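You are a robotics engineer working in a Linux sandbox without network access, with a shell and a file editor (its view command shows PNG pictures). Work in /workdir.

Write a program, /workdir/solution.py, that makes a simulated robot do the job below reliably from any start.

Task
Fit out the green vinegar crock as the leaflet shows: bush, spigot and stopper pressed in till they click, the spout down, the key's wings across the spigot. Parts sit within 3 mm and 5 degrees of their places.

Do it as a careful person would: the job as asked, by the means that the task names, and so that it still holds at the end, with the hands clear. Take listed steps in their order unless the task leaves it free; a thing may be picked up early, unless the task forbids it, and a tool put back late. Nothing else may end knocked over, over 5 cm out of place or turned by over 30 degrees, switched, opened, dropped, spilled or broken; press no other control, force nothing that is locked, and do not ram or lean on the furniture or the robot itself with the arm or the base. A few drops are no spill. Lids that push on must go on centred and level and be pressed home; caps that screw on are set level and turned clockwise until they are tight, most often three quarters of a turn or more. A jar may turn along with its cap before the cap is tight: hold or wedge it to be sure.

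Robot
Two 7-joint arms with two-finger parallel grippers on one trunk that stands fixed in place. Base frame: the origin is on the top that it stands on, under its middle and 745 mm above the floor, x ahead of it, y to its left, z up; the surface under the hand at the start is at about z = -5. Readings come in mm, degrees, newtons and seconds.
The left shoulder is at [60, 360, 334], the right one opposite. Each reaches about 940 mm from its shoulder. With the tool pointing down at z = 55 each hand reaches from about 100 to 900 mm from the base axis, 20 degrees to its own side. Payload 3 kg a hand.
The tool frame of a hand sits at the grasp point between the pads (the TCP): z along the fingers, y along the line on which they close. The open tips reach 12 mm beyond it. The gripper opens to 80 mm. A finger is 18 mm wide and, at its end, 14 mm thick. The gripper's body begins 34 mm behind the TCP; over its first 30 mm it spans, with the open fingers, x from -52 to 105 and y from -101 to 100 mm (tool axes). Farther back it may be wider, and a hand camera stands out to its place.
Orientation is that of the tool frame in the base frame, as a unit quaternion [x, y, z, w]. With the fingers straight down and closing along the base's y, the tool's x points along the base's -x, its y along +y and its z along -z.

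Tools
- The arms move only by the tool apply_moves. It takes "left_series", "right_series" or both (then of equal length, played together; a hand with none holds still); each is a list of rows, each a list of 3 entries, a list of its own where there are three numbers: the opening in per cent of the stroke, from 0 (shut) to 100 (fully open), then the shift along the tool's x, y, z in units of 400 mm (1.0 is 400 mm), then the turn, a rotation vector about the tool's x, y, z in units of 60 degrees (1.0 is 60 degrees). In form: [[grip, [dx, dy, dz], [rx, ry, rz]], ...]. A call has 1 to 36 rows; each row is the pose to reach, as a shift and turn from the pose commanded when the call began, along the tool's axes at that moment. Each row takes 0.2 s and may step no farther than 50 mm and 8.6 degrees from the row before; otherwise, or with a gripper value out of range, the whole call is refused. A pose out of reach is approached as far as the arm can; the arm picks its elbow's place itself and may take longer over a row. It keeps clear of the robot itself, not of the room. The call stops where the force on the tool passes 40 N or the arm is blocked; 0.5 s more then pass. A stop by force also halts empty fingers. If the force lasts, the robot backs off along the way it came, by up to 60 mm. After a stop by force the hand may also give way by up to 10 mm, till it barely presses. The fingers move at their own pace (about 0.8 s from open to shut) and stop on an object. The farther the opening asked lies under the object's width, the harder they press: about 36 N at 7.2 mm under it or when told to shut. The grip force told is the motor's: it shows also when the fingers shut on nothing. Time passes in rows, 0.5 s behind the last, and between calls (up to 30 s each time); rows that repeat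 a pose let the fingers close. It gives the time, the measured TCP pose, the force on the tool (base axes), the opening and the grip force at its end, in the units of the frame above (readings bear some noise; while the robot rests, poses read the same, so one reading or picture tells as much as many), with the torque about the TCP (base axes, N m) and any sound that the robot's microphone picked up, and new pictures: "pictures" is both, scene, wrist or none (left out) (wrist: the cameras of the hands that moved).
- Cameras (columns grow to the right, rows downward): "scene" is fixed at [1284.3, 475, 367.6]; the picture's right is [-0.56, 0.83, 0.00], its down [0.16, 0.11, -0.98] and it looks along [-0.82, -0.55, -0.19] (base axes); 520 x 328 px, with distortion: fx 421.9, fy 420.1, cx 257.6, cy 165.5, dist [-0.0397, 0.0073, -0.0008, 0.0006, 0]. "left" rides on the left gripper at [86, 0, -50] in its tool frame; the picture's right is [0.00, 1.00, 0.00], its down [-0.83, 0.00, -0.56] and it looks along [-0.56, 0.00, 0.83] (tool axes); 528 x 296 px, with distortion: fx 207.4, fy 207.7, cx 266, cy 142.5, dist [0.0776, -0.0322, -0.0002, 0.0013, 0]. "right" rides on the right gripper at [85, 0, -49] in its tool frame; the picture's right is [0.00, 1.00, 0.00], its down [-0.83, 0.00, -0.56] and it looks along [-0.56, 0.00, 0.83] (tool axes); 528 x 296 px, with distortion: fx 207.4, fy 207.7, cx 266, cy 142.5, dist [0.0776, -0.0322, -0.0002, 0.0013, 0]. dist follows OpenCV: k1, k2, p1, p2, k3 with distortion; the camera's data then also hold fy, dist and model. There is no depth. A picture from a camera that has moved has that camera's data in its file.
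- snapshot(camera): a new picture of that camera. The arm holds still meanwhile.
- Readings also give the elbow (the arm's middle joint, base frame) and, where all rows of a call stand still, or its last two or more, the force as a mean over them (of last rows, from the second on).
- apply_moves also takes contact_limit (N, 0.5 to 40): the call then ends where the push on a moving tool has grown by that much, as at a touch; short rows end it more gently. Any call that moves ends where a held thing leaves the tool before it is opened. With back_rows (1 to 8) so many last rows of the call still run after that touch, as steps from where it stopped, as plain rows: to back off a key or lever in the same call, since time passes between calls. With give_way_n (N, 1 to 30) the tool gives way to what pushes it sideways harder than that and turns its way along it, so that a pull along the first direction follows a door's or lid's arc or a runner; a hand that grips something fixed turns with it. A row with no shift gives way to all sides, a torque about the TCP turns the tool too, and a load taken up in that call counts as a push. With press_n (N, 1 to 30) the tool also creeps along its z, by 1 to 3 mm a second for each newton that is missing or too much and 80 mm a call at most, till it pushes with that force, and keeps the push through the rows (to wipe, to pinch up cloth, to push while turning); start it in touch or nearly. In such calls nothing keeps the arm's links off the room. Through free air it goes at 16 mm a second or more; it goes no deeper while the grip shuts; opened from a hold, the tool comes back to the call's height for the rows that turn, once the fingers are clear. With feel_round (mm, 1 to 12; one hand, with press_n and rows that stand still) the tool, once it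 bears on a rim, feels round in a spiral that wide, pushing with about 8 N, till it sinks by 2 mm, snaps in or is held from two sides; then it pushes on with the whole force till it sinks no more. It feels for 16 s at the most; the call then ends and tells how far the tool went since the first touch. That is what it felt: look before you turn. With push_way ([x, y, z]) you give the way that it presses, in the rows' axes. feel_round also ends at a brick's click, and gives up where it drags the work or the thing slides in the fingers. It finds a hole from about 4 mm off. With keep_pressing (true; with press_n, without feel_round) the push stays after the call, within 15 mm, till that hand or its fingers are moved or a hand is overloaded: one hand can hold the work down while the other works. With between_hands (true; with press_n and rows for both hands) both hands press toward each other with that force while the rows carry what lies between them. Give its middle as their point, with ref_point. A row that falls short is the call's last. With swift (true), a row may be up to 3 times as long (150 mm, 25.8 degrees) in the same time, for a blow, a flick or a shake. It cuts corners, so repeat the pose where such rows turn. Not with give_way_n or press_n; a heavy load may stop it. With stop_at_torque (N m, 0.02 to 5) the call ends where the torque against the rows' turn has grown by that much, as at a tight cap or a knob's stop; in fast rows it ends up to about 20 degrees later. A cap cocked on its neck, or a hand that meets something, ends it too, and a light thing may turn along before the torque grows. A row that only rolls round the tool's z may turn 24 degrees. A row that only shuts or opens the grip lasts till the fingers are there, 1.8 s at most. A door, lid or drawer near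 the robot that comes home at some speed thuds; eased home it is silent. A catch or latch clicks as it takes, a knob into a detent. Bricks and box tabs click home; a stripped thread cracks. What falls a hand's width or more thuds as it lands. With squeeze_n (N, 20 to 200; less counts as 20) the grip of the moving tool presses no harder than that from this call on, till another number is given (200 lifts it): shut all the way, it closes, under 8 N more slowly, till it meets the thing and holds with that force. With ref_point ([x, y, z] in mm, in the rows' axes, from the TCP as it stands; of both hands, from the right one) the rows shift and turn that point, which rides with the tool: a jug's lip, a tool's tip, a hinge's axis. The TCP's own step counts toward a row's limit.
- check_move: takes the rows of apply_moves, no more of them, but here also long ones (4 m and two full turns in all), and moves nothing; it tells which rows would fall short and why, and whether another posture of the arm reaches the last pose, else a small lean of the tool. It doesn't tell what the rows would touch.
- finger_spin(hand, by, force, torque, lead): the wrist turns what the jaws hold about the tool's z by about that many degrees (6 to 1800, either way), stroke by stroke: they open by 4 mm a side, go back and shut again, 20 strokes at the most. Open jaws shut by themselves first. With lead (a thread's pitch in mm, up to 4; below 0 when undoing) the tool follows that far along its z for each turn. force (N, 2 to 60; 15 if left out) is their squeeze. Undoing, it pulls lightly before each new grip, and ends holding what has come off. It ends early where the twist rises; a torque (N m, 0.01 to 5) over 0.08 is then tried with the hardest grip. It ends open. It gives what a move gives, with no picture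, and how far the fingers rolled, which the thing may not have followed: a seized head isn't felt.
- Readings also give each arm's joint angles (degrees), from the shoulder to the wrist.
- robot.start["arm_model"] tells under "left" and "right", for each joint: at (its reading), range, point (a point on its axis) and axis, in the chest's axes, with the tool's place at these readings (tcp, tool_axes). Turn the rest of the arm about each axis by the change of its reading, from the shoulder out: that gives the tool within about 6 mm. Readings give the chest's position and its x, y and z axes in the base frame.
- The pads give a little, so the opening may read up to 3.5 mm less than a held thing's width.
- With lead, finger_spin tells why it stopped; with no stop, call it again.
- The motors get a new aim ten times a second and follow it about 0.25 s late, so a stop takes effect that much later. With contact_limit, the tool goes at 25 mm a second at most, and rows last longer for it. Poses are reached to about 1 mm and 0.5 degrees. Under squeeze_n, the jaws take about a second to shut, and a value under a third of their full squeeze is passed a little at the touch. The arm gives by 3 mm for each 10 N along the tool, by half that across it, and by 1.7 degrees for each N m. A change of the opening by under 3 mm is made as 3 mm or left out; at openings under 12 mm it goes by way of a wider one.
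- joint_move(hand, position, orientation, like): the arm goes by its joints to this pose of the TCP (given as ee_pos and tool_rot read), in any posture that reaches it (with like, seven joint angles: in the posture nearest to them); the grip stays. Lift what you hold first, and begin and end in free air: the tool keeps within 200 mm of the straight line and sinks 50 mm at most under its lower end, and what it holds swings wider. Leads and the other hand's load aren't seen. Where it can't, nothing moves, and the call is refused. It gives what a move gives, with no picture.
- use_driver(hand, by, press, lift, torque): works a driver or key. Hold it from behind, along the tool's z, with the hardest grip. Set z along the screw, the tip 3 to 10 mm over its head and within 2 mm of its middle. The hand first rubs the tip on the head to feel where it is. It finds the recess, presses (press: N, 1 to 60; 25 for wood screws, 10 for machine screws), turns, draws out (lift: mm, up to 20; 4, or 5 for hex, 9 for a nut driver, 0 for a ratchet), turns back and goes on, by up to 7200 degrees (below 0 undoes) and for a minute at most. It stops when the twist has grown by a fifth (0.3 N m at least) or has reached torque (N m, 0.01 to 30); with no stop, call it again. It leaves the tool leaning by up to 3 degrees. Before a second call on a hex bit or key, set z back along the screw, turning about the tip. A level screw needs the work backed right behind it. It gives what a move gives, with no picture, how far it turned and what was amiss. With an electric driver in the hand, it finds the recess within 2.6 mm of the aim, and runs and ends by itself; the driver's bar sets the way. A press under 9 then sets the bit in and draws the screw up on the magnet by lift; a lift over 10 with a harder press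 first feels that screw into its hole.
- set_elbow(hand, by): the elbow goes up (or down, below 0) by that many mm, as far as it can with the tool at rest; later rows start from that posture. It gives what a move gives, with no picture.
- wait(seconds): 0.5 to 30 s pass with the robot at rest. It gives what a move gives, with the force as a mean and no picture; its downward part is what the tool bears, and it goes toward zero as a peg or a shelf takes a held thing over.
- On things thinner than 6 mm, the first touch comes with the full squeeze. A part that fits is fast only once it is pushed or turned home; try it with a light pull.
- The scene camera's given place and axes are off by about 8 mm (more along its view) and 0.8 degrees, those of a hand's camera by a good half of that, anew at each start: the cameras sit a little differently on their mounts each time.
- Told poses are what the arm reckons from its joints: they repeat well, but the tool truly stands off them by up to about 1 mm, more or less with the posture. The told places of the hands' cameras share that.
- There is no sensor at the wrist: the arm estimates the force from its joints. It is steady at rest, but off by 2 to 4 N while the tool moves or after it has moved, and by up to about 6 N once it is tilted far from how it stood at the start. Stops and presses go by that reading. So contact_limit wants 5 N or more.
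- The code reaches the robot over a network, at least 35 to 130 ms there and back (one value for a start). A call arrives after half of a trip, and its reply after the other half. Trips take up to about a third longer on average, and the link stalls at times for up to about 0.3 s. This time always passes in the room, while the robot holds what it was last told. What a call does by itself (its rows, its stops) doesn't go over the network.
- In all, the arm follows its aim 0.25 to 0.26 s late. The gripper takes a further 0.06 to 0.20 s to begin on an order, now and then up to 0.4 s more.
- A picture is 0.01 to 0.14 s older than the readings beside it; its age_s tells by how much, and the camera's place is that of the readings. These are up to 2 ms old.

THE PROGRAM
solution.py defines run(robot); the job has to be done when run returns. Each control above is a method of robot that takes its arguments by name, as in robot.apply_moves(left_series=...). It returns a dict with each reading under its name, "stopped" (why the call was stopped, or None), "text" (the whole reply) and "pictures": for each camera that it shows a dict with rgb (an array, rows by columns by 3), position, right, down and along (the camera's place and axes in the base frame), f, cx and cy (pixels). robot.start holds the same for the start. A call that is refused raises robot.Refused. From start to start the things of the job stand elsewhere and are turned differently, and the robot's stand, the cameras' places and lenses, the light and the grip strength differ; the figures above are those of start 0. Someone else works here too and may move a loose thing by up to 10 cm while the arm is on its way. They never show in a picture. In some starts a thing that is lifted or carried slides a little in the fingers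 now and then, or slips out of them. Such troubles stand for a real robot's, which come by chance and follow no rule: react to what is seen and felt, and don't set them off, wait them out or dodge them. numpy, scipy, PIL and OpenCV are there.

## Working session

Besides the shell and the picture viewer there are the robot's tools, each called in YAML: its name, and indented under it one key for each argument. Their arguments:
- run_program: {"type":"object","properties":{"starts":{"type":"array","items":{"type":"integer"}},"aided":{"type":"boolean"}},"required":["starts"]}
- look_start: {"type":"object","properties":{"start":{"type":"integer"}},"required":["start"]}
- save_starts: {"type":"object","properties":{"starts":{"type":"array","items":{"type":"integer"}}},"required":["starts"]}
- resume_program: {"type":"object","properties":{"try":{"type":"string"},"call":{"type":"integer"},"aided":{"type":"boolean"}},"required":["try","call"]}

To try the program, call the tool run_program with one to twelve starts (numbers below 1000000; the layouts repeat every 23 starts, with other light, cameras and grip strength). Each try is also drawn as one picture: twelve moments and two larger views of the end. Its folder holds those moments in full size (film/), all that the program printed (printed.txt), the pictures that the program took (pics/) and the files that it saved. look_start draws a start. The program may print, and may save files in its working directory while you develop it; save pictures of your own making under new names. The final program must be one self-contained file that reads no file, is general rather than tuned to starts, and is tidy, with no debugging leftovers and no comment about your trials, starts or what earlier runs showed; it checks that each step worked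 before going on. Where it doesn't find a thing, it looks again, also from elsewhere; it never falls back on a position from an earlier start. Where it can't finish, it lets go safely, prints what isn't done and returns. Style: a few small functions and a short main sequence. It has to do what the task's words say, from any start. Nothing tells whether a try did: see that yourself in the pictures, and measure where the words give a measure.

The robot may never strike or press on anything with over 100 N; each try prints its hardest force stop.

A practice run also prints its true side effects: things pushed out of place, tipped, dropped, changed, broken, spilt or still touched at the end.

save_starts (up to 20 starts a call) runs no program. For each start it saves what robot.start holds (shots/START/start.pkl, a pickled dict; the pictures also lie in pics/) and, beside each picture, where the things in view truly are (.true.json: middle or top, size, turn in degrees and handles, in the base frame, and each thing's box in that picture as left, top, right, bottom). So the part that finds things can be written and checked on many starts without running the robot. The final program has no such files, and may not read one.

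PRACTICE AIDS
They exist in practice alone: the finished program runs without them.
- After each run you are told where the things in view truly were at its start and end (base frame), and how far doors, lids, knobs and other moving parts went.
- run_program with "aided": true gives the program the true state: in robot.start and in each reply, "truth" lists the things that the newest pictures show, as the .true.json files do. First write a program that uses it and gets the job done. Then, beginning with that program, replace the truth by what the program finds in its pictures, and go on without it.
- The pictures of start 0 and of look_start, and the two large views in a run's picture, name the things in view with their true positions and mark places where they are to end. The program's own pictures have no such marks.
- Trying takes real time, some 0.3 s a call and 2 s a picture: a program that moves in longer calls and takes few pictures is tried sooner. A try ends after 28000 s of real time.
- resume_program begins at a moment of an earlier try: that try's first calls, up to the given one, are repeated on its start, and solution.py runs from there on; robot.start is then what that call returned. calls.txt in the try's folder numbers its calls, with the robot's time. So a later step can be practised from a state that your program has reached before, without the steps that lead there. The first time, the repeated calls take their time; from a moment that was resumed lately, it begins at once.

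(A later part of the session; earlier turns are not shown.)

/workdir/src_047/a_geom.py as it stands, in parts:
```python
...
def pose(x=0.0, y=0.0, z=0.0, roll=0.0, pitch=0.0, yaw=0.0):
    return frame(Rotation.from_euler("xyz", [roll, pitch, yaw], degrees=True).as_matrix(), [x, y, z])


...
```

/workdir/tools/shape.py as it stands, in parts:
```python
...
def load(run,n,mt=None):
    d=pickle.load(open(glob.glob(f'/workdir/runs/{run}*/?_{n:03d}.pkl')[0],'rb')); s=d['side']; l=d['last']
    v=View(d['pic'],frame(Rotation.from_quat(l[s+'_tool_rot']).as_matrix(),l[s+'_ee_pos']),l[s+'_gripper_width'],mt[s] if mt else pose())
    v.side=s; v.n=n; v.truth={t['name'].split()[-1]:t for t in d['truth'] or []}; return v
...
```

View /workdir/runs/047_start56/film.png

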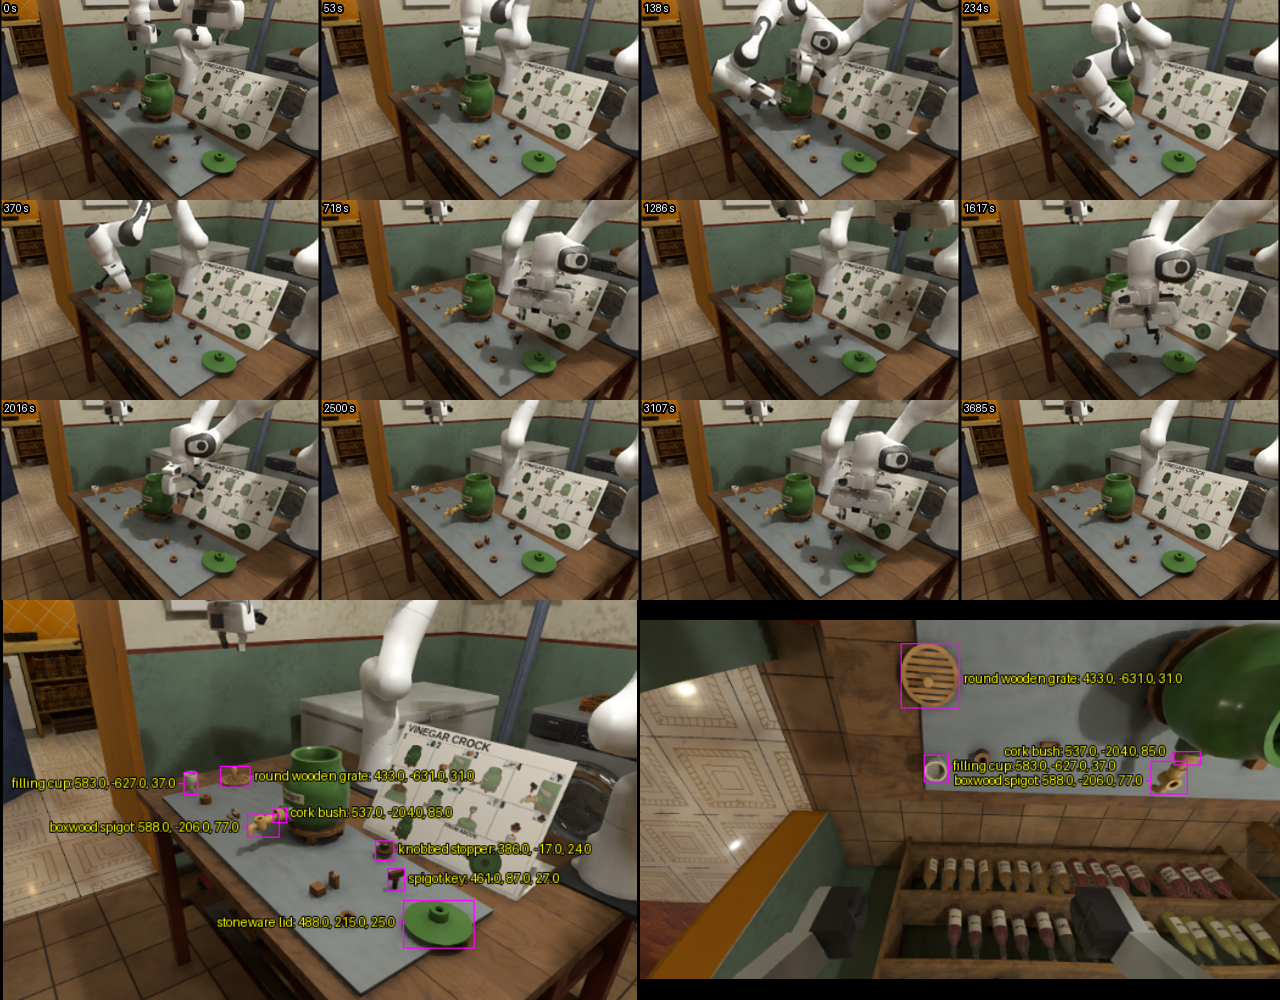

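```bash
cd /workdir && cat > seg <<'EOF'
#!/bin/bash
# ./seg RUN_startN from to [width] : the calls between two patterns
awk -v a="$2" -v b="$3" '$0~a{f=1} f{print} f&&$0~b{exit}' /workdir/runs/$1/log.txt | sed -E 's/apply_moves //; s/ q=\[[^]]*\]//; s/; the commanded pose.*//; s/the force on the tool changed by as much as was asked/TOUCH/; s/the force on the tool passed its limit at/LIMIT/; s/ +/ /g; s/CHECK //' | grep -vE "check_move|snapshot|# travel" | cut -c1-${4:-150}
EOF
chmod +x seg; ./seg 047_start62 "===== grate" "no hand"; grep -h "slid 1.8" runs/047_start*/log.txt | sed -E 's/ +/ /g' | awk '{print}' | python3 -c "
import sys,re
for l in sys.stdin:
    v=list(map(float,re.findall(r'-?\d+\.?\d*',l)))
    if abs(v[5])>1.5 or max(map(abs,v[1:4]))>1.2: print(l.strip())"
```

```text
# ===== grate
# cost 255.83
# cost 255.83
# plan grate left 25.0 plan_grasp 16 True
290 left {} t=531.7 p=[57.8, -113.8, 128.8] F=[0.3, 1.2, 0.6] w=79.7/0.1 
291 left {} t=532.9 p=[49.9, -141.9, 128.8] F=[1.3, 1.6, -0.2] w=79.7/0.1 
293 left {} t=534.6 p=[66.3, -85.2, 128.5] F=[0.6, 1.9, -1.0] w=79.7/0.0 
295 left {} t=535.7 p=[57.5, -113.3, 128.7] F=[0.4, -0.4, -0.3] w=79.7/0.1 
# track grate 0.62 0.36
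# hover grate err [ 0.7 -0.5 -1.2] tilt 0
296 left {} t=537.7 p=[58.9, -115.2, 88.4] F=[0.5, -0.1, -0.5] w=39.7/0.1 
# track grate 0.73 0.41
# near grate err [-0.5 0.1 -1.8] tilt 0
298 left {'contact_limit': 8} t=541.3 p=[58.6, -114.2, 51.9] F=[0.3, 0.9, -1.2] w=28.5/0.0 
299 left {'squeeze_n': 60} t=543.3 p=[58.6, -114.2, 52.0] F=[0.4, 1.1, -1.1] w=15.8/30.9 
# slid 3.5 [-0.37 0.19 -2.54] [-0.04 0.24 0.02] 0.43 0.69
301 left {} t=545.8 p=[58.5, -114.5, 102.7] F=[-2.2, 0.9, -0.3] w=15.8/30.8 
303 left {} t=551.6 p=[341.3, 100.0, 309.0] F=[-0.6, 0.4, 0.0] w=15.8/31.2 
304 left {} t=552.8 p=[323.2, 76.6, 308.9] F=[0.9, 0.2, -0.4] w=15.8/31.2 
306 left {} t=554.4 p=[359.3, 124.0, 308.3] F=[0.3, -0.2, -1.0] w=15.8/31.2 
308 left {} t=555.5 p=[341.4, 99.3, 309.5] F=[1.8, 1.9, 0.0] w=15.8/30.6 
# slid 1.8 [ 0.14 -0.16 0.4 ] [-0.11 -0.38 0.05] 0.61 0.61
# aim crock err [-0.7 0.6 -0.3] yaw 0.2 tilt 90 0.67 [-0.15 0.81 -0.42]
309 left {} t=558.7 p=[341.3, 99.9, 268.9] F=[0.1, -1.3, -0.9] w=15.8/30.9 
# before grate err [-0.6 0.6 -1.9] tilt 0
311 left {'contact_limit': 7} t=564.5 p=[342.0, 99.8, 210.3] F=[-0.3, 2.2, 4.2] w=15.8/31.0 
# short -1.13
312 left {} t=565.7 p=[342.0, 99.7, 210.2] F=[-2.2, 4.2, 8.0] w=15.8/31.2 
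313 left {} t=567.0 p=[342.1, 99.7, 210.2] F=[-2.4, 2.4, 10.5] w=15.8/31.3 
314 left {} t=568.2 p=[342.1, 99.6, 210.2] F=[-4.2, 4.2, 16.6] w=15.8/31.2 
# press 20 2.5 3 [-4.3 5.5 -0. ]
315 left {} t=569.4 p=[341.9, 99.8, 210.2] F=[1.8, 0.2, 6.6] w=15.8/31.3 
316 left {} t=570.6 p=[342.0, 100.5, 210.0] F=[2.7, 0.8, 4.0] w=15.8/31.1 
317 left {} t=572.0 p=[340.7, 101.2, 209.3] F=[0.9, 1.0, 0.3] w=15.8/31.0 stops so far: 1, the hardest at 40 N | stopped in row 3 (left hand): LIMIT 4
# TROUBLE stopped in row 3 (left hand): LIMIT 40 N (the readings are from after the stop)
318 left {} t=573.6 p=[340.7, 101.2, 209.4] F=[0.9, 1.0, 0.6] w=28.8/0.1 stops so far: 1, the hardest at 40 N
319 left {'contact_limit': 11} t=576.2 p=[341.1, 101.4, 235.5] F=[-1.7, -1.2, 0.2] w=28.8/0.1 stops so far: 1, the hardest at 40 N
320 left {} t=577.2 p=[340.5, 100.9, 258.5] F=[-0.1, 0.3, -1.6] w=28.8/0.0 stops so far: 1, the hardest at 40 N
321 left {} t=578.8 p=[340.6, 101.0, 258.4] F=[-0.1, 0.2, -1.6] w=80.0/0.1 stops so far: 1, the hardest at 40 N
323 left {} t=586.8 p=[477.2, 470.5, 392.1] F=[-1.0, -0.8, -0.7] w=80.0/0.0 stops so far: 1, the hardest at 40 N
324 left {} t=589.4 p=[439.7, 576.9, 429.9] F=[-1.6, -1.1, 0.0] w=80.0/0.1 stops so far: 1, the hardest at 40 N
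# cost 169.8
# plan grate right 0.0 plan_grasp 16 True
326 right {} t=598.4 p=[339.9, 100.3, 285.8] F=[0.2, 0.2, -0.6] w=80.0/0.1 stops so far: 1, the hardest at 40 N
327 right {} t=599.6 p=[312.9, 89.0, 285.4] F=[-0.5, 1.3, 0.1] w=80.0/0.0 stops so far: 1, the hardest at 40 N
329 right {} t=601.1 p=[368.2, 111.9, 286.3] F=[-1.5, 1.4, 0.2] w=80.0/0.1 stops so far: 1, the hardest at 40 N
331 right {} t=602.3 p=[340.1, 99.8, 286.0] F=[-0.4, 1.8, 0.1] w=80.0/0.0 stops so far: 1, the hardest at 40 N
# track grate 0.58 0.55
# hover grate err [ 0.1 -1.6 -0.5] tilt 0
332 right {} t=604.3 p=[340.6, 99.4, 246.9] F=[-0.2, 0.0, -0.4] w=40.0/0.1 stops so far: 1, the hardest at 40 N
# track grate 0.38 0.55
# cost 166.59
# plan grate right 0.0 plan_grasp 16 True
335 right {} t=609.5 p=[340.8, 99.8, 287.4] F=[0.2, 1.2, 0.1] w=80.0/0.1 stops so far: 1, the hardest at 40 N
336 right {} t=610.7 p=[313.2, 88.1, 287.0] F=[0.3, 1.1, 0.0] w=80.0/0.1 stops so far: 1, the hardest at 40 N
338 right {} t=612.3 p=[369.0, 111.3, 287.0] F=[-0.8, 1.1, 0.2] w=80.0/0.0 stops so far: 1, the hardest at 40 N
340 right {} t=613.4 p=[340.1, 99.5, 288.1] F=[0.3, -0.7, -0.6] w=80.0/0.1 stops so far: 1, the hardest at 40 N
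# track grate 0.58 0.56
# hover grate err [ 0.4 -1.9 -0.1] tilt 0
341 right {} t=615.5 p=[341.3, 99.6, 247.4] F=[-0.2, 1.7, 0.4] w=40.0/0.1 stops so far: 1, the hardest at 40 N
# track grate 0.39 0.55
# cost 163.86
# plan grate right 0.0 plan_grasp 16 True
344 right {} t=620.8 p=[341.1, 98.6, 287.5] F=[0.4, 0.8, -0.2] w=80.0/0.1 stops so far: 1, the hardest at 40 N
345 right {} t=622.1 p=[313.2, 87.6, 286.8] F=[-0.8, 1.0, -0.1] w=80.0/0.0 stops so far: 1, the hardest at 40 N
347 right {} t=623.6 p=[369.6, 109.1, 287.2] F=[-0.9, 0.5, 0.5] w=80.0/0.0 stops so far: 1, the hardest at 40 N
349 right {} t=624.8 p=[341.5, 99.1, 288.4] F=[0.2, 1.5, 0.1] w=80.0/0.1 stops so far: 1, the hardest at 40 N
# track grate 0.57 0.57
# hover grate err [ 0.3 -2. 0. ] tilt 0
350 right {} t=626.7 p=[340.1, 98.7, 246.8] F=[-0.8, 1.6, 0.6] w=40.0/0.1 stops so far: 1, the hardest at 40 N
# track grate 0.39 0.54
# cost 163.83
# plan grate right 0.0 plan_grasp 16 True
353 right {} t=631.8 p=[341.2, 98.5, 287.9] F=[-0.5, 1.5, -1.3] w=80.0/0.1 stops so far: 1, the hardest at 40 N
354 right {} t=633.0 p=[314.2, 88.2, 287.9] F=[0.5, 0.5, 1.3] w=80.0/0.0 stops so far: 1, the hardest at 40 N
356 right {} t=634.6 p=[369.3, 109.3, 287.9] F=[-0.4, 1.1, 0.7] w=80.0/0.0 stops so far: 1, the hardest at 40 N
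358 right {} t=635.7 p=[340.7, 98.7, 287.7] F=[-0.1, 0.8, -0.7] w=80.0/0.1 stops so far: 1, the hardest at 40 N
# track grate 0.58 0.6
# hover grate err [ 0.4 -2.4 0.3] tilt 0
359 right {} t=637.7 p=[341.4, 98.6, 247.8] F=[-0.2, 0.8, -0.5] w=40.0/0.1 stops so far: 1, the hardest at 40 N
# track grate 0.36 0.48
# near grate err [ 0.5 -2.5 0.3] tilt 0
361 right {'contact_limit': 8} t=641.3 p=[341.5, 98.7, 212.8] F=[-1.7, 0.9, -0.2] w=29.1/0.1 stops so far: 1, the hardest at 40 N
362 right {'squeeze_n': 60} t=643.3 p=[341.6, 98.6, 213.0] F=[-0.4, 1.2, 0.8] w=15.8/30.7 stops so far: 1, the hardest at 40 N
363 right {} t=644.5 p=[341.5, 98.7, 212.9] F=[-0.6, 1.4, 2.5] w=15.8/30.3 stops so far: 1, the hardest at 40 N
364 right {} t=645.8 p=[341.5, 98.9, 212.8] F=[-1.3, -0.5, 6.5] w=15.8/30.9 stops so far: 1, the hardest at 40 N
365 right {} t=647.0 p=[341.6, 98.9, 212.8] F=[-2.2, -2.2, 11.2] w=15.8/30.7 stops so far: 1, the hardest at 40 N
366 right {} t=648.2 p=[341.6, 98.9, 212.8] F=[-2.7, -3.4, 13.8] w=15.8/31.4 stops so far: 1, the hardest at 40 N
367 right {} t=649.4 p=[341.6, 98.9, 212.8] F=[-0.5, 0.8, 14.9] w=15.8/31.3 stops so far: 1, the hardest at 40 N
368 right {} t=650.6 p=[341.6, 98.9, 212.8] F=[-1.4, -1.3, 20.3] w=15.8/30.6 stops so far: 1, the hardest at 40 N
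# press 20 0.5 6 [-1. -2.5 0. ]
369 right {} t=651.9 p=[341.6, 98.9, 212.8] F=[0.1, 1.6, 12.4] w=15.8/30.9 stops so far: 1, the hardest at 40 N
370 right {} t=653.1 p=[341.3, 98.6, 212.8] F=[1.0, 2.9, 5.2] w=15.8/30.8 stops so far: 1, the hardest at 40 N
# press 2 -2.4 2 [ 1.4 1.7 -0. ]
# short 0.46 2
371 right {} t=655.3 p=[339.9, 97.9, 214.0] F=[-4.3, -1.6, 4.3] w=27.9/0.1 stops so far: 1, the hardest at 40 N
# CAUGHT
372 right {} t=662.1 p=[339.9, 97.9, 214.0] F=[-4.2, -1.9, 4.0] w=27.9/0.0 stops so far: 1, the hardest at 40 N
# CAUGHT
373 right {} t=669.0 p=[339.9, 98.1, 213.9] F=[-4.4, -1.3, 4.0] w=27.9/0.1 stops so far: 1, the hardest at 40 N
# CAUGHT
374 right {} t=675.8 p=[340.0, 98.1, 213.9] F=[-4.1, -1.3, 3.8] w=28.2/0.1 stops so far: 1, the hardest at 40 N
375 right {'contact_limit': 11} t=679.0 p=[340.8, 97.7, 246.9] F=[-0.3, 1.4, -1.7] w=28.8/0.1 stops so far: 1, the hardest at 40 N
376 right {} t=680.2 p=[339.7, 98.1, 276.6] F=[-0.1, 1.7, -0.8] w=28.8/0.1 stops so far: 1, the hardest at 40 N
377 right {} t=681.9 p=[339.7, 98.2, 276.2] F=[-0.2, 1.9, -1.0] w=80.0/0.0 stops so far: 1, the hardest at 40 N
378 right {} t=683.1 p=[312.4, 87.1, 275.3] F=[0.2, 1.6, -0.9] w=80.0/0.1 stops so far: 1, the hardest at 40 N
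380 right {} t=684.7 p=[367.9, 109.5, 276.8] F=[-0.1, 0.0, -1.1] w=80.0/0.0 stops so far: 1, the hardest at 40 N
382 right {} t=686.0 p=[339.3, 97.5, 276.0] F=[-0.8, 0.4, -0.8] w=80.0/0.1 stops so far: 1, the hardest at 40 N
# seated [0.66 0.19 0.13] [-0.35 -0.5 -0. ] 0.2
# nominal grate err [-27.2 -11.3 -64.3] tilt 0
383 right {} t=687.4 p=[339.2, 97.7, 276.0] F=[-0.8, 0.6, -0.8] w=80.0/0.0 stops so far: 1, the hardest at 40 N
384 right {'contact_limit': 11} t=690.0 p=[339.4, 97.9, 300.9] F=[0.7, 0.7, -1.9] w=80.0/0.1 stops so far: 1, the hardest at 40 N
385 right {} t=691.3 p=[338.5, 97.5, 326.3] F=[0.3, 1.2, -1.2] w=80.0/0.2 stops so far: 1, the hardest at 40 N
386 right {} t=692.3 p=[338.7, 97.6, 326.3] F=[0.3, 1.2, -0.9] w=80.0/0.0 stops so far: 1, the hardest at 40 N
388 right {} t=698.0 p=[442.0, -575.8, 430.4] F=[-0.2, 0.3, -0.7] w=80.0/0.0 stops so far: 1, the hardest at 40 N
389 right {} t=699.1 p=[440.6, -575.1, 430.0] F=[0.1, 1.0, -1.0] w=80.0/0.1 stops so far: 1, the hardest at 40 N
# cost 164.78
# plan grate right 0.0 plan_grasp 16 True
391 right {} t=708.1 p=[341.9, 98.4, 284.6] F=[0.3, 2.2, -0.3] w=80.0/0.0 stops so far: 1, the hardest at 40 N
392 right {} t=709.1 p=[342.0, 98.2, 288.0] F=[-0.9, 0.5, -0.6] w=80.0/0.0 stops so far: 1, the hardest at 40 N
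393 right {} t=710.3 p=[314.1, 87.1, 287.4] F=[-0.2, 0.7, -0.3] w=80.0/0.0 stops so far: 1, the hardest at 40 N
395 right {} t=711.9 p=[369.8, 109.5, 288.5] F=[0.2, 0.7, -0.1] w=80.0/0.1 stops so far: 1, the hardest at 40 N
397 right {} t=713.1 p=[342.5, 97.9, 288.0] F=[0.1, 1.2, -0.5] w=80.0/0.0 heard: thud | stops so far: 1, the hardest at 40 N
# track grate 0.34 0.21
# aim crock err [-0.9 -0.3 0. ] yaw 0.2 tilt 90 0.56 [ 0.8 -0.88 0.36]
# hover grate none
399 right {} t=723.9 p=[440.0, -575.7, 428.9] F=[0.2, 1.7, -0.8] w=80.0/0.0 stops so far: 1, the hardest at 40 N
401 left {} t=729.3 p=[342.0, 131.2, 339.0] F=[0.3, 0.8, -0.1] w=80.0/0.1 stops so far: 1, the hardest at 40 N
402 left {} t=730.3 p=[342.1, 131.3, 341.2] F=[0.2, -0.3, -0.4] w=80.0/0.1 stops so far: 1, the hardest at 40 N
403 left {} t=731.5 p=[372.0, 131.5, 341.0] F=[-0.1, -1.7, 1.7] w=80.0/0.0 stops so far: 1, the hardest at 40 N
405 left {} t=733.1 p=[312.3, 131.5, 341.1] F=[-0.1, 0.7, 1.0] w=80.0/0.2 stops so far: 1, the hardest at 40 N
407 left {} t=734.2 p=[342.2, 130.9, 341.4] F=[0.7, -0.1, 0.2] w=80.0/0.1 stops so far: 1, the hardest at 40 N
# find grate 0.61
# stereo 0.28 0.46
# find grate 1.14
# stereo 0.52 1.09
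409 left {} t=740.0 p=[455.5, 251.5, 183.4] F=[-1.3, 0.2, -0.8] w=80.0/0.1 stops so far: 1, the hardest at 40 N
410 left {} t=741.2 p=[481.5, 236.4, 183.8] F=[0.5, 0.1, 0.7] w=80.0/0.0 stops so far: 1, the hardest at 40 N
412 left {} t=742.8 p=[429.5, 266.4, 182.8] F=[0.2, -0.4, -0.3] w=80.0/0.1 stops so far: 1, the hardest at 40 N
414 left {} t=743.9 p=[455.1, 251.8, 183.3] F=[0.6, -2.1, -0.5] w=80.0/0.1 stops so far: 1, the hardest at 40 N
# find grate 0.77
# stereo 0.32 0.63
# find grate 1.4
# stereo 0.47 0.97
416 left {} t=752.5 p=[440.5, 577.3, 428.7] F=[1.2, 0.0, 0.7] w=80.0/0.1 stops so far: 1, the hardest at 40 N
417 left {} t=753.5 p=[439.8, 575.8, 429.7] F=[0.1, -1.7, -0.4] w=80.0/0.0 stops so far: 1, the hardest at 40 N
419 right {} t=760.3 p=[224.7, -57.5, 184.2] F=[0.8, 1.9, -0.6] w=80.0/0.2 stops so far: 1, the hardest at 40 N
420 right {} t=761.3 p=[226.1, -56.5, 182.9] F=[0.9, 1.2, 0.9] w=80.0/0.0 stops so far: 1, the hardest at 40 N
421 right {} t=762.5 p=[199.7, -41.4, 182.7] F=[0.0, 1.7, 0.6] w=80.0/0.0 stops so far: 1, the hardest at 40 N
423 right {} t=764.1 p=[252.6, -71.7, 182.5] F=[-0.7, 1.0, -0.3] w=80.0/0.0 stops so far: 1, the hardest at 40 N
425 right {} t=765.3 p=[225.7, -56.4, 183.6] F=[0.2, 1.0, 0.0] w=80.0/0.0 stops so far: 1, the hardest at 40 N
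# find grate 0.36
# stereo 0.21 0.34
# find grate 0.62
# stereo 0.36 0.6
427 right {} t=773.9 p=[439.0, -576.2, 429.3] F=[-0.8, 1.0, -1.1] w=80.0/0.1 stops so far: 1, the hardest at 40 N
429 left {} t=780.5 p=[591.3, 105.8, 184.8] F=[0.6, 0.1, -0.2] w=80.0/0.1 stops so far: 1, the hardest at 40 N
430 left {} t=781.5 p=[591.2, 106.6, 183.4] F=[-1.4, 0.3, 0.1] w=80.0/0.1 stops so far: 1, the hardest at 40 N
431 left {} t=782.7 p=[606.1, 79.9, 183.0] F=[-0.6, -1.2, -0.9] w=80.0/0.2 stops so far: 1, the hardest at 40 N
433 left {} t=784.3 p=[575.4, 133.1, 183.2] F=[0.7, -2.1, 0.0] w=80.0/0.1 stops so far: 1, the hardest at 40 N
435 left {} t=785.4 p=[591.2, 107.0, 183.5] F=[1.5, 1.3, 0.5] w=80.0/0.1 stops so far: 1, the hardest at 40 N
# find grate 0.44
# stereo 0.29 0.41
# find grate 0.74
# stereo 0.32 0.65
437 left {} t=794.5 p=[439.5, 576.4, 428.4] F=[-0.2, -1.1, 0.0] w=80.0/0.1 stops so far: 1, the hardest at 40 N
438 left {} t=795.6 p=[441.0, 576.5, 430.4] F=[-0.5, 0.7, 0.4] w=80.0/0.0 stops so far: 1, the hardest at 40 N
440 right {} t=800.9 p=[404.1, -147.7, 184.0] F=[0.8, 0.7, -0.4] w=80.0/0.2 stops so far: 1, the hardest at 40 N
441 right {} t=802.0 p=[402.2, -148.3, 183.0] F=[0.1, 0.9, -0.2] w=80.0/0.1 stops so far: 1, the hardest at 40 N
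442 right {} t=803.2 p=[371.9, -148.7, 182.6] F=[0.4, 1.7, 0.3] w=80.0/0.0 stops so far: 1, the hardest at 40 N
444 right {} t=804.7 p=[433.4, -148.4, 182.8] F=[-0.1, 0.7, -1.5] w=80.0/0.0 stops so far: 1, the hardest at 40 N
446 right {} t=805.9 p=[401.8, -148.3, 183.0] F=[0.0, 1.6, 0.6] w=80.0/0.2 stops so far: 1, the hardest at 40 N
# find grate 0
448 right {} t=811.1 p=[440.1, -575.3, 431.1] F=[0.0, 1.3, -0.3] w=80.0/0.0 stops so far: 1, the hardest at 40 N
450 left {} t=815.5 p=[565.8, 355.9, 182.7] F=[0.0, -1.2, 0.8] w=80.0/0.0 stops so far: 1, the hardest at 40 N
451 left {} t=816.5 p=[567.3, 357.4, 182.9] F=[0.9, -1.5, 0.3] w=80.0/0.0 stops so far: 1, the hardest at 40 N
452 left {} t=817.7 p=[537.6, 357.6, 182.9] F=[0.4, -0.7, 0.4] w=80.0/0.0 stops so far: 1, the hardest at 40 N
454 left {} t=819.3 p=[597.2, 357.6, 182.9] F=[-0.7, 0.5, 2.2] w=80.0/0.0 stops so far: 1, the hardest at 40 N
456 left {} t=820.5 p=[566.9, 356.9, 183.0] F=[-0.5, -1.6, 1.2] w=80.0/0.0 stops so far: 1, the hardest at 40 N
# find grate 0.31
# stereo 0.17 0.25
# find grate 0.65
# stereo 0.32 0.43
458 left {} t=828.3 p=[440.9, 576.7, 430.3] F=[0.9, -1.0, 0.4] w=80.0/0.1 stops so far: 1, the hardest at 40 N
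460 right {} t=834.3 p=[151.3, -173.0, 179.7] F=[0.8, 3.0, -1.3] w=80.0/0.1 stops so far: 1, the hardest at 40 N
461 right {} t=835.5 p=[136.2, -146.7, 179.2] F=[1.1, 2.2, 0.0] w=80.0/0.0 stops so far: 1, the hardest at 40 N
463 right {} t=837.1 p=[166.1, -199.5, 180.4] F=[1.1, 2.0, -0.3] w=80.0/0.1 stops so far: 1, the hardest at 40 N
465 right {} t=838.2 p=[151.5, -172.8, 179.5] F=[1.2, 1.3, -0.6] w=80.0/0.1 stops so far: 1, the hardest at 40 N
# find grate 0.52
# stereo 0.26 0.47
# find grate 0.65
# stereo 0.33 0.48
467 right {} t=847.1 p=[438.7, -576.1, 430.2] F=[0.2, 2.2, 0.4] w=80.0/0.1 stops so far: 1, the hardest at 40 N
469 left {} t=851.6 p=[711.5, 312.7, 183.1] F=[-0.3, 0.2, 0.2] w=80.0/0.1 stops so far: 1, the hardest at 40 N
470 left {} t=852.7 p=[709.5, 312.3, 183.0] F=[-1.2, 1.2, 1.5] w=80.0/0.0 stops so far: 1, the hardest at 40 N
471 left {} t=853.9 p=[738.8, 312.1, 183.3] F=[-0.7, 0.7, 1.8] w=80.0/0.1 stops so far: 1, the hardest at 40 N
473 left {} t=855.5 p=[679.5, 313.0, 182.6] F=[0.1, 0.6, 0.2] w=80.0/0.0 stops so far: 1, the hardest at 40 N
475 left {} t=856.6 p=[709.6, 311.3, 183.0] F=[-0.1, -0.3, -0.5] w=80.0/0.0 stops so far: 1, the hardest at 40 N
# find grate 0.46
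# stereo 0.28 0.47
# find grate 1.4
# stereo 0.62 1.15
477 left {} t=865.3 p=[440.1, 576.9, 430.2] F=[1.4, 0.8, 0.8] w=80.0/0.1 stops so far: 1, the hardest at 40 N
479 right {} t=869.5 p=[299.4, -305.8, 179.0] F=[1.1, 1.6, -1.1] w=80.0/0.0 stops so far: 1, the hardest at 40 N
480 right {} t=870.5 p=[298.2, -305.0, 180.7] F=[0.6, 2.4, -1.3] w=80.0/0.1 stops so far: 1, the hardest at 40 N
481 right {} t=871.7 p=[298.8, -275.2, 180.9] F=[0.5, 1.4, -0.1] w=80.0/0.1 stops so far: 1, the hardest at 40 N
483 right {} t=873.3 p=[298.3, -334.8, 180.8] F=[1.1, 3.0, -0.5] w=80.0/0.1 stops so far: 1, the hardest at 40 N
485 right {} t=874.4 p=[298.1, -304.8, 180.5] F=[0.5, 1.6, -0.2] w=80.0/0.2 stops so far: 1, the hardest at 40 N
# find grate 0
# search grate err [-22.1 -10.4 -6.5] tilt 62
# cost inf
# TROUBLE no hand can take the grate as it lies
# slid 1.8 [ 0.08 -0.08 -0.19] [-0.16 -3.74 -0.14] 0.46 0.58
# slid 1.8 [ 3.19 0.13 12.83] [-0.13 -0.91 -0.3 ] 0.28 0.78
# slid 1.8 [0.3 0.09 1.21] [ 0.19 -1.01 0.41] 0.3 0.66
# slid 1.8 [0.74 0.09 0.49] [-0.1 7.3 0.05] 0.33 0.6
```

View /workdir/runs/047_start62/film.png

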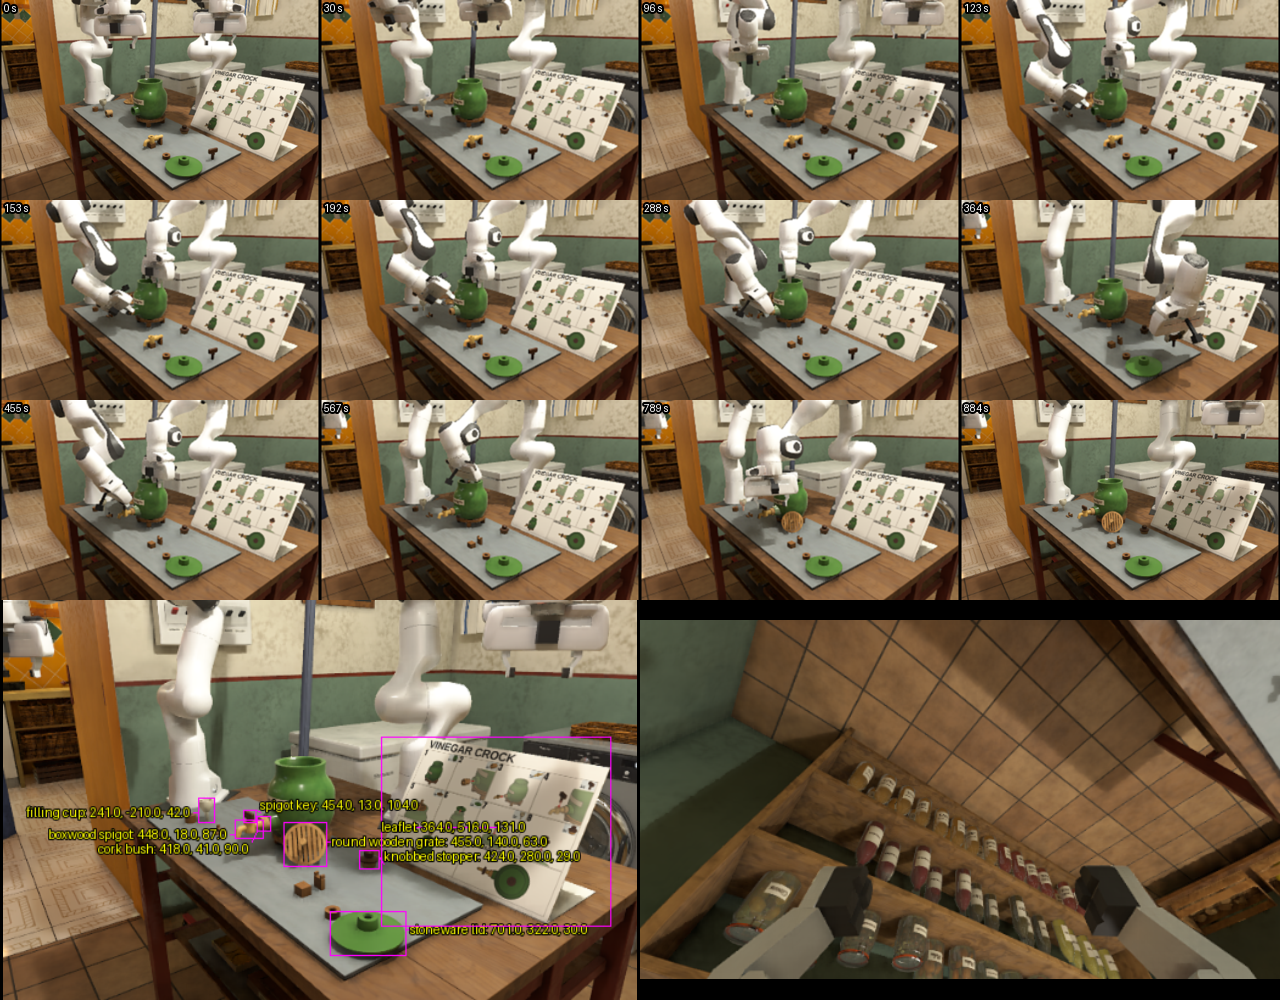

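```bash
cd /workdir && grep -c CAUGHT runs/*/log.txt | grep -v ":0"; for f in $(grep -l CAUGHT runs/04*/log.txt runs/03*/log.txt); do echo $f; awk '/=====/{p=$3} /CAUGHT/{print p, last} {last=$0}' $f | sed -E 's/apply_moves //; s/ q=.*//' | awk 'NR<4||NR%5==0' | cut -c1-130; done | head -60; ./lf 047_start65 150 | awk '/===== grate/{f=1} f' | head -70
```

```text
runs/036_start42/log.txt:3
runs/042_start42/log.txt:4
runs/043_start38/log.txt:65
runs/045_start45/log.txt:13
runs/046_start30/log.txt:16
runs/047_start62/log.txt:3
runs/042_start42/log.txt
 1 left {} t=206.2 p=[423.7, 93.4, 207.9] F=[-0.6, -9.2, -1.8] w=25.8/0.1
 2 left {} t=213.0 p=[423.7, 93.4, 207.9] F=[-0.8, -8.9, -1.9] w=25.8/0.0
 3 left {} t=219.8 p=[423.8, 93.5, 207.9] F=[-0.5, -8.6, -2.1] w=25.8/0.1
runs/043_start38/log.txt
spigot 141 left {} t=315.8 p=[641.0, 81.2, 31.6] F=[3.1, -15.6, -1.5] w=62.5/0.1
spigot 142 left {} t=322.5 p=[640.9, 81.3, 31.6] F=[2.7, -15.3, -1.3] w=62.5/0.0
spigot 143 left {} t=329.3 p=[640.9, 81.5, 31.6] F=[2.4, -14.9, -1.2] w=62.5/0.1
spigot 145 left {} t=342.9 p=[640.8, 81.7, 31.6] F=[1.9, -14.3, -0.9] w=62.5/0.1
spigot 150 left {} t=376.8 p=[640.7, 82.2, 31.6] F=[0.7, -12.8, -0.3] w=63.0/0.1
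spigot 155 left {} t=410.7 p=[640.3, 82.7, 31.6] F=[-0.2, -11.7, -0.1] w=63.0/0.0
spigot 213 left {} t=567.6 p=[640.8, 85.6, 39.6] F=[2.3, -14.9, 0.3] w=62.5/0.1
spigot 218 left {} t=601.5 p=[640.6, 85.9, 39.5] F=[1.2, -13.6, 0.8] w=62.8/0.1
spigot 223 left {} t=635.4 p=[640.3, 86.7, 39.5] F=[0.4, -12.3, 1.3] w=63.0/0.1
spigot 252 left {} t=719.3 p=[640.7, 86.3, 35.8] F=[4.6, -17.5, 0.8] w=62.0/0.1
spigot 257 left {} t=753.2 p=[640.5, 87.1, 35.7] F=[3.3, -15.9, 1.4] w=62.5/0.1
spigot 262 left {} t=787.1 p=[640.4, 87.5, 35.7] F=[2.4, -14.6, 1.9] w=62.8/0.0
spigot 291 left {} t=877.3 p=[639.6, 90.7, 40.4] F=[2.9, -13.0, 0.9] w=62.8/0.0
spigot 296 left {} t=911.2 p=[639.4, 91.2, 40.4] F=[1.7, -12.1, 1.3] w=63.0/0.2
spigot 301 left {} t=945.1 p=[639.4, 91.9, 40.3] F=[0.9, -10.9, 1.6] w=63.2/0.1
spigot 306 left {} t=979.0 p=[639.3, 92.1, 40.3] F=[0.5, -9.8, 1.9] w=63.5/0.1
runs/045_start45/log.txt
bush 95 left {} t=182.8 p=[418.8, -14.1, 212.3] F=[-1.9, -4.9, -0.3] w=23.3/0.1
bush 96 left {} t=189.5 p=[418.8, -14.1, 212.3] F=[-2.0, -4.8, -0.3] w=23.3/0.0
bush 97 left {} t=196.4 p=[418.8, -14.1, 212.3] F=[-2.1, -4.7, -0.3] w=23.3/0.1
bush 99 left {} t=209.9 p=[418.8, -14.1, 212.3] F=[-2.2, -4.7, -0.2] w=23.3/0.0
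bush 104 left {} t=243.8 p=[418.7, -14.1, 212.3] F=[-2.4, -4.6, 0.0] w=23.3/0.0
runs/046_start30/log.txt
bush 227 right {} t=440.5 p=[505.4, 0.1, 92.4] F=[0.2, -1.8, -1.6] w=11.3/0.0
bush 228 right {} t=447.3 p=[505.5, 0.1, 92.5] F=[0.5, -1.9, -1.7] w=11.3/0.1
bush 229 right {} t=454.1 p=[505.5, 0.0, 92.5] F=[0.5, -2.0, -1.6] w=11.3/0.0
bush 231 right {} t=467.6 p=[505.5, 0.0, 92.5] F=[0.8, -2.2, -1.7] w=11.3/0.1
bush 236 right {} t=501.4 p=[505.6, -0.1, 92.5] F=[1.2, -2.5, -1.7] w=11.3/0.0
bush 241 right {} t=535.2 p=[505.6, -0.1, 92.5] F=[1.4, -2.6, -1.6] w=11.3/0.1
runs/047_start62/log.txt
grate 371 right {} t=655.3 p=[339.9, 97.9, 214.0] F=[-4.3, -1.6, 4.3] w=27.9/0.1
grate 372 right {} t=662.1 p=[339.9, 97.9, 214.0] F=[-4.2, -1.9, 4.0] w=27.9/0.0
grate 373 right {} t=669.0 p=[339.9, 98.1, 213.9] F=[-4.4, -1.3, 4.0] w=27.9/0.1
runs/036_start42/log.txt
bush 133 left {} t=206.7 p=[423.5, 93.3, 208.2] F=[0.0, -8.8, -1.5] w=25.8/0.0
bush 135 left {} t=210.7 p=[423.2, 94.2, 207.9] F=[0.5, -9.5, -2.9] w=25.8/0.0
bush 137 left {} t=214.0 p=[423.5, 94.0, 208.1] F=[-1.6, -9.9, -1.3] w=25.5/0.0
# ===== grate
# cost 279.99
# cost 279.99
# plan grate left 20.0 plan_grasp 16 True
248 check_move left {} every row is in reach
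# near grate err [ 0.3 -2. -3. ] tilt 0
# slid 3.5 [ 0.62 -0.21 -3.52] [ 0.09 -0.61 -0.03] 0.44 0.66
262 check_move left {} every row is in reach
# slid 1.8 [0.74 0.09 0.49] [-0.1 7.3 0.05] 0.33 0.6
# TROUBLE the grate has turned in the fingers
270 check_move left {} every row is in reach
# slid 1.8 [-0.1 -0.05 -0.1 ] [ 0.13 0.04 -0.06] 0.62 0.62
# aim crock err [-1.3 1.4 -0.6] yaw 0.0 tilt 90 0.72 [-0.35 0.16 -0.06]
# before grate err [ 0.1 -0. 0.3] tilt 1
# short 0.55
# press 20 1.0 5 [-3.1 2.1 0. ]
# short 0.47 2
# seated [ 0.63 -1.7 -1.39] [-2.08 -0.43 0. ] 0.58
# nominal grate err [-0.7 0.6 -0.6] tilt 0
# ===== lid
# cost 70.0
# cost 70.0
# plan lid left 0.0 plan_grasp 34 True
296 check_move left {} every row is in reach
# near lid err [ 0. -0.7 -0.5] tilt 0
# slid 3.5 [ 0.7 -0.06 -0.46] [-0.07 -0.85 -0. ] 0.54 0.54
309 check_move left {} every row is in reach
# slid 1.8 [ 0.23 -0.02 -0.43] [-0.13 -0.19 -0. ] 0.44 0.44
# aim crock err [-1.1 0.3 -0.9] yaw 0.0 tilt 90 0.72 [ 0.18 -1.12 -0.33]
# before lid err [ 0.6 -0.5 0. ] tilt 0
# short 0.8
# press 20 0.3 7 [-2.3 0.4 0. ]
# short 0.7 2
# seated [-0.18 -0.55 0.69] [-0.28 0.16 0.28] 0.56
# nominal lid err [-0.5 -0.5 -1.2] tilt 0
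# ===== cup
# cost 151.99
# cost 151.99
# plan cup left 15.0 plan_grasp 41 True
340 check_move left {} every row is in reach
# MOVED cup [199.0, -264.0, 43.0] -> [139.0, -243.0, 43.0] yaw 178.0->-36.0 tilt 180
348 check_move left {} every row is in reach
351 check_move right {} every row is in reach
# stereo 0.19 0.63
# stereo 0.34 1.06
358 check_move right {} every row is in reach
# stereo 0.23 0.78
# stereo 0.35 1.02
365 check_move right {} every row is in reach
# stereo 0.26 0.76
# stereo 0.7 1.52
# search cup err [ 0. -0.5 1.2] tilt 180
# cost inf
# TROUBLE no hand can take the cup as it lies
376 check_move right {} every row is in reach
# cost inf
# plan cup left 154.74 plan_shift 11.34 False
380 check_move left {} every row is in reach
# near cup err [-0.7 -0.8 -0.3] tilt 180
# slid 3.5 [-0.37 -0.57 -0.29] [ 0.4 1.39 -0.23] 0.71 0.71
# cost inf
# cost inf
# cost inf
# cost inf
# cost inf
# cost inf
# cost inf
# cost inf
# cost inf
# cost inf
```

```bash
cd /workdir && ./seg 047_start65 "===== cup" "stereo" 170; grep -n "MOVED" runs/047_start*/log.txt | cut -c1-200; ./lg 047_start65 '^#|heard' 150 | awk '/plan cup left 154/{f=1} f' | grep -v "cost inf" | head -50; grep -h "heard" runs/047_start65/log.txt | cut -c1-30,150-260
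```

```text
# ===== cup
# cost 151.99
# cost 151.99
# plan cup left 15.0 plan_grasp 41 True
# MOVED cup [199.0, -264.0, 43.0] -> [139.0, -243.0, 43.0] yaw 178.0->-36.0 tilt 180
341 left {} t=608.0 p=[198.3, -262.5, 142.6] F=[-0.7, 0.3, -0.2] w=80.1/0.1 
342 left {} t=609.0 p=[198.8, -264.3, 144.2] F=[-0.4, 0.3, -0.5] w=80.1/0.2 
343 left {} t=610.1 p=[225.1, -279.4, 144.1] F=[-2.0, 1.0, -0.9] w=80.1/0.0 
345 left {} t=611.5 p=[173.4, -248.8, 144.3] F=[-0.5, 0.3, -1.9] w=80.1/0.1 
347 left {} t=612.6 p=[198.3, -264.6, 143.8] F=[-0.4, 0.8, -1.6] w=80.1/0.0 
# track cup 0.03 0.07
# hover cup none
349 left {} t=620.4 p=[440.0, 576.3, 429.7] F=[-0.4, -0.5, -1.2] w=80.1/0.1 
350 joint_move left {'hand': 'left', 'position': [440.07, 576.3, 430.0], 'like': [-32.33, -22.23, 2.3, 127.33, 0.91, 74.88, -30.42], 'orientation': [0.0, 1.0, 0.0, 0.0]} 
352 right {} t=626.4 p=[235.7, -243.5, 182.0] F=[-1.1, -1.2, 1.6] w=79.6/0.0 
353 right {} t=627.5 p=[220.0, -216.7, 181.8] F=[1.0, -2.1, 0.4] w=79.6/0.0 
355 right {} t=629.0 p=[251.0, -269.6, 181.7] F=[-0.7, -1.6, 1.5] w=79.6/0.1 
357 right {} t=630.0 p=[235.3, -243.6, 182.2] F=[0.2, -2.5, 0.7] w=79.6/0.0 
# find cup 0.75
# stereo 0.19 0.63
runs/047_start60/log.txt:635:# MOVED stopper [437.0, 31.0, 25.0] -> [401.0, -9.0, 25.0] yaw 152.0->152.0 tilt 0
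runs/047_start65/log.txt:502:# MOVED cup [199.0, -264.0, 43.0] -> [139.0, -243.0, 43.0] yaw 178.0->-36.0 tilt 180
# plan cup left 154.74 plan_shift 11.34 False
# travel left 3 0 1.4 (80, (0, -12, 0, 0, 0, 0, 0))
# track cup 0.78 0.53
# hover cup err [-0.8 -0.9 -0.4] tilt 180
# track cup 0.62 0.5
# near cup err [-0.7 -0.8 -0.3] tilt 180
# slid 3.5 [-0.37 -0.57 -0.29] [ 0.4 1.39 -0.23] 0.71 0.71
# travel left 33 0 3.59 (180, (0, -12, 0, 0, 0, 0, 0))
# travel left 1 0 0.8 (80, (0, 0, 0, 0, 0, 0, 0))
# find cup 1.68
# stereo 0.77 1.6
# search cup err [-1.2 -2.2 -0.7] tilt 71
# cost 137.74
# cost 137.74
# plan cup left 60.0 plan_grasp 41 True
# travel left 1 0 0.8 (80, (0, 0, 0, 0, 0, 0, 0))
# track cup 0.84 0.66
# hover cup err [-0.5 -0.3 0.8] tilt 71
# track cup 0.76 0.73
# near cup err [-0.4 -0.3 0.6] tilt 71
# slid 3.5 [0.71 0.05 0.36] [-0.07 -0.64 -0.13] 0.76 0.76
# travel left 1 0 0.8 (80, (0, 0, 0, 0, 0, 0, 0))
# slid 1.8 [ 0.27 -0.08 -0.09] [-0.07 0.98 -0.13] 0.74 0.74
# aim crock err [-0.3 1.3 -0.9] yaw 0.0 tilt 90 0.38 [ 0.86 1.02 -0.04]
# TROUBLE the crock is not where it was
# cost 129.78
# travel left 1 0 0.8 (80, (0, 0, 0, 0, 0, 0, 0))
# travel left 2 0 1.3 (130, (0, 0, 0, 0, 0, 0, 0))
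# mount [ 1.26 2.72 1.98 0. 0. -0.03] 1.78 1.34
# mount [ 4.44 0.31 -2.5 0. 0. 0. ] 1.76 1.5
# board 1.51
# crock 1.57
# travel right 1 0 0.8 (80, (0, 0, 0, 0, 0, 0, 0))
# travel left 1 0 0.8 (80, (0, 0, 0, 0, 0, 0, 0))
# travel left 1 0 0.8 (80, (0, 0, 0, 0, 0, 0, 0))
# close crock err [-2. 1.1 0.6] yaw 0.0 tilt 90 0.68
# travel left 1 0 0.8 (80, (0, 0, 0, 0, 0, 0, 0))
# travel right 1 0 0.8 (80, (0, 0, 0, 0, 0, 0, 0))
# find cup 0.8
# survey cup none
# find stopper 1.52
# survey stopper err [3.1 0.2 1.1] tilt 0
# travel right 1 0 0.8 (80, (0, 0, 0, 0, 0, 0, 0))
# travel left 1 0 0.8 (80, (0, 0, 0, 0, 0, 0, 0))
# find cup 1.48
# stereo 0.62 1.45
# search cup err [-1.5 0.5 -0.1] tilt 72
# cost 131.92
# cost 131.92
# plan cup left 55.0 plan_grasp 41 True
87 apply_moves right {} t=172.
158 apply_moves right {} t=291
558 apply_moves left {} t=1017
```

```bash
cd /workdir && cat > /tmp/tr.py <<'EOF'
import sys,glob,pickle,re
run,name=sys.argv[1:3]; last=None
for f in sorted(glob.glob(f'/workdir/runs/{run}/?_*.pkl'),key=lambda f:int(re.findall(r'_(\d+).pkl',f)[0])):
    d=pickle.load(open(f,'rb'))
    for t in d['truth'] or []:
        if t['name'].endswith(name):
            s=(t['centre'],t.get('yaw'),t.get('tilt'))
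            print(f.split('/')[-1][:-4], s if s!=last else '=', end='; '); last=s
EOF
python3 /tmp/tr.py 047_start65 cup; echo; ./seg 047_start65 "===== grate" "TROUBLE" 170; ls runs/047_start65/pics | head -70 | tr '\n' ' '
```

```text
l_003 ([199.0, -264.0, 43.0], 178.0, 0); l_005 =; l_007 =; l_008 =; r_011 =; r_013 =; r_015 =; r_016 =; l_023 =; l_028 =; l_030 =; r_039 =; r_043 =; r_045 =; r_048 =; r_051 =; l_058 =; r_062 =; r_064 =; r_067 =; r_098 ([198.0, -264.0, 43.0], 178.0, 0); r_100 =; r_120 =; r_122 =; r_125 =; r_128 =; l_135 =; r_139 =; r_141 ([199.0, -264.0, 43.0], 178.0, 0); r_144 =; r_168 =; r_170 =; l_184 =; l_186 =; l_189 =; l_192 =; l_204 =; l_206 =; l_211 =; l_213 =; l_217 =; l_220 =; l_226 =; l_228 =; l_231 =; l_244 =; l_246 =; l_252 =; l_254 =; l_257 =; l_260 =; l_266 =; l_268 =; l_273 =; l_275 =; l_278 =; l_292 =; l_294 =; l_299 =; l_301 =; l_304 =; l_307 =; l_313 =; l_315 =; l_318 =; l_336 =; l_338 =; l_344 ([139.0, -243.0, 43.0], -36.0, 180); l_346 =; r_354 =; r_356 =; r_361 =; r_363 =; r_368 =; r_370 =; l_384 =; l_386 =; l_389 =; l_392 =; l_405 ([705.0, 250.0, 25.0], 25.0, 71); l_407 =; l_412 =; l_414 =; l_417 =; l_420 ([705.0, 250.0, 25.0], 25.0, 72); l_426 ([419.0, 95.0, 354.0], 141.0, 0); l_428 ([459.0, 50.0, 354.0], 141.0, 0); l_443 ([633.0, 254.0, 25.0], -93.0, 72); l_445 =; l_447 =; l_448 =; r_451 =; r_453 =; r_455 =; r_456 =; l_463 =; l_468 =; l_470 =; r_478 =; l_487 =; l_489 =; l_494 =; l_496 =; l_499 =; l_502 ([633.0, 254.0, 25.0], -94.0, 72); l_508 ([410.0, 89.0, 354.0], 142.0, 1); l_510 ([449.0, 43.0, 353.0], 142.0, 0); l_513 ([405.0, 43.0, 290.0], 143.0, 1); l_528 ([405.0, 44.0, 254.0], 143.0, 0); l_530 =; l_535 =; l_537 =; l_540 =; l_543 =; l_548 =; l_550 =; l_553 =; l_566 =; l_568 =; 
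# ===== grate
# cost 279.99
# cost 279.99
# plan grate left 20.0 plan_grasp 16 True
249 left {} t=466.2 p=[106.9, -226.1, 131.7] F=[1.3, -0.6, -1.8] w=80.1/0.1 
250 left {} t=467.1 p=[105.6, -224.1, 130.6] F=[0.6, -0.7, -1.6] w=80.1/0.2 
251 left {} t=468.3 p=[136.1, -224.5, 130.5] F=[-0.7, 0.0, -1.4] w=80.1/0.2 
253 left {} t=469.9 p=[76.0, -223.3, 130.3] F=[-0.6, 0.1, -1.9] w=80.1/0.0 
255 left {} t=470.9 p=[105.3, -224.4, 130.3] F=[0.3, 1.1, -0.9] w=80.1/0.1 
# track grate 0.8 0.4
# hover grate err [ 0.2 -2.2 -3.1] tilt 0
256 left {} t=472.8 p=[105.8, -226.2, 87.7] F=[-0.2, 0.9, 0.0] w=40.0/0.1 
# track grate 0.81 0.42
# near grate err [ 0.3 -2. -3. ] tilt 0
258 left {'contact_limit': 8} t=476.2 p=[106.5, -226.7, 52.6] F=[-0.6, 0.7, -1.1] w=29.0/0.0 
259 left {'squeeze_n': 60} t=478.0 p=[106.5, -226.6, 52.6] F=[-0.6, 0.6, -1.1] w=15.8/33.1 
# slid 3.5 [ 0.62 -0.21 -3.52] [ 0.09 -0.61 -0.03] 0.44 0.66
261 left {} t=480.0 p=[106.3, -225.5, 102.1] F=[-0.6, 0.0, -2.4] w=15.8/32.3 
263 left {} t=489.8 p=[405.6, 42.9, 305.2] F=[-0.8, 0.5, -1.0] w=15.8/33.0 
264 left {} t=490.8 p=[403.7, 43.8, 306.4] F=[-0.6, 0.3, -1.3] w=15.8/32.9 
265 left {} t=491.9 p=[392.9, 15.2, 306.7] F=[0.1, 0.6, -1.9] w=15.8/33.2 
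267 left {} t=493.4 p=[413.8, 72.3, 306.2] F=[0.3, 0.2, -0.9] w=15.8/32.9 
269 left {} t=494.4 p=[403.3, 43.5, 306.4] F=[0.2, 0.5, -0.7] w=15.8/32.4 
# slid 1.8 [0.74 0.09 0.49] [-0.1 7.3 0.05] 0.33 0.6
# TROUBLE the grate has turned in the fingers
000_left.json 000_left.png 000_right.json 000_right.png 000_scene.json 000_scene.png 003_left.json 003_left.png 006_left.json 006_left.png 008_left.json 008_left.png 009_left.json 009_left.png 013_right.json 013_right.png 015_right.json 015_right.png 017_right.json 017_right.png 018_right.json 018_right.png 029_left.json 029_left.png 036_left.json 036_left.png 038_left.json 038_left.png 049_right.json 049_right.png 055_right.json 055_right.png 057_right.json 057_right.png 060_right.json 060_right.png 064_right.json 064_right.png 073_left.json 073_left.png 078_right.json 078_right.png 080_right.json 080_right.png 083_right.json 083_right.png 119_right.json 119_right.png 121_right.json 121_right.png 144_right.json 144_right.png 146_right.json 146_right.png 149_right.json 149_right.png 152_right.json 152_right.png 160_left.json 160_left.png 165_right.json 165_right.png 167_right.json 167_right.png 170_right.json 170_right.png 196_right.json 196_right.png 198_right.json 198_right.png 
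```

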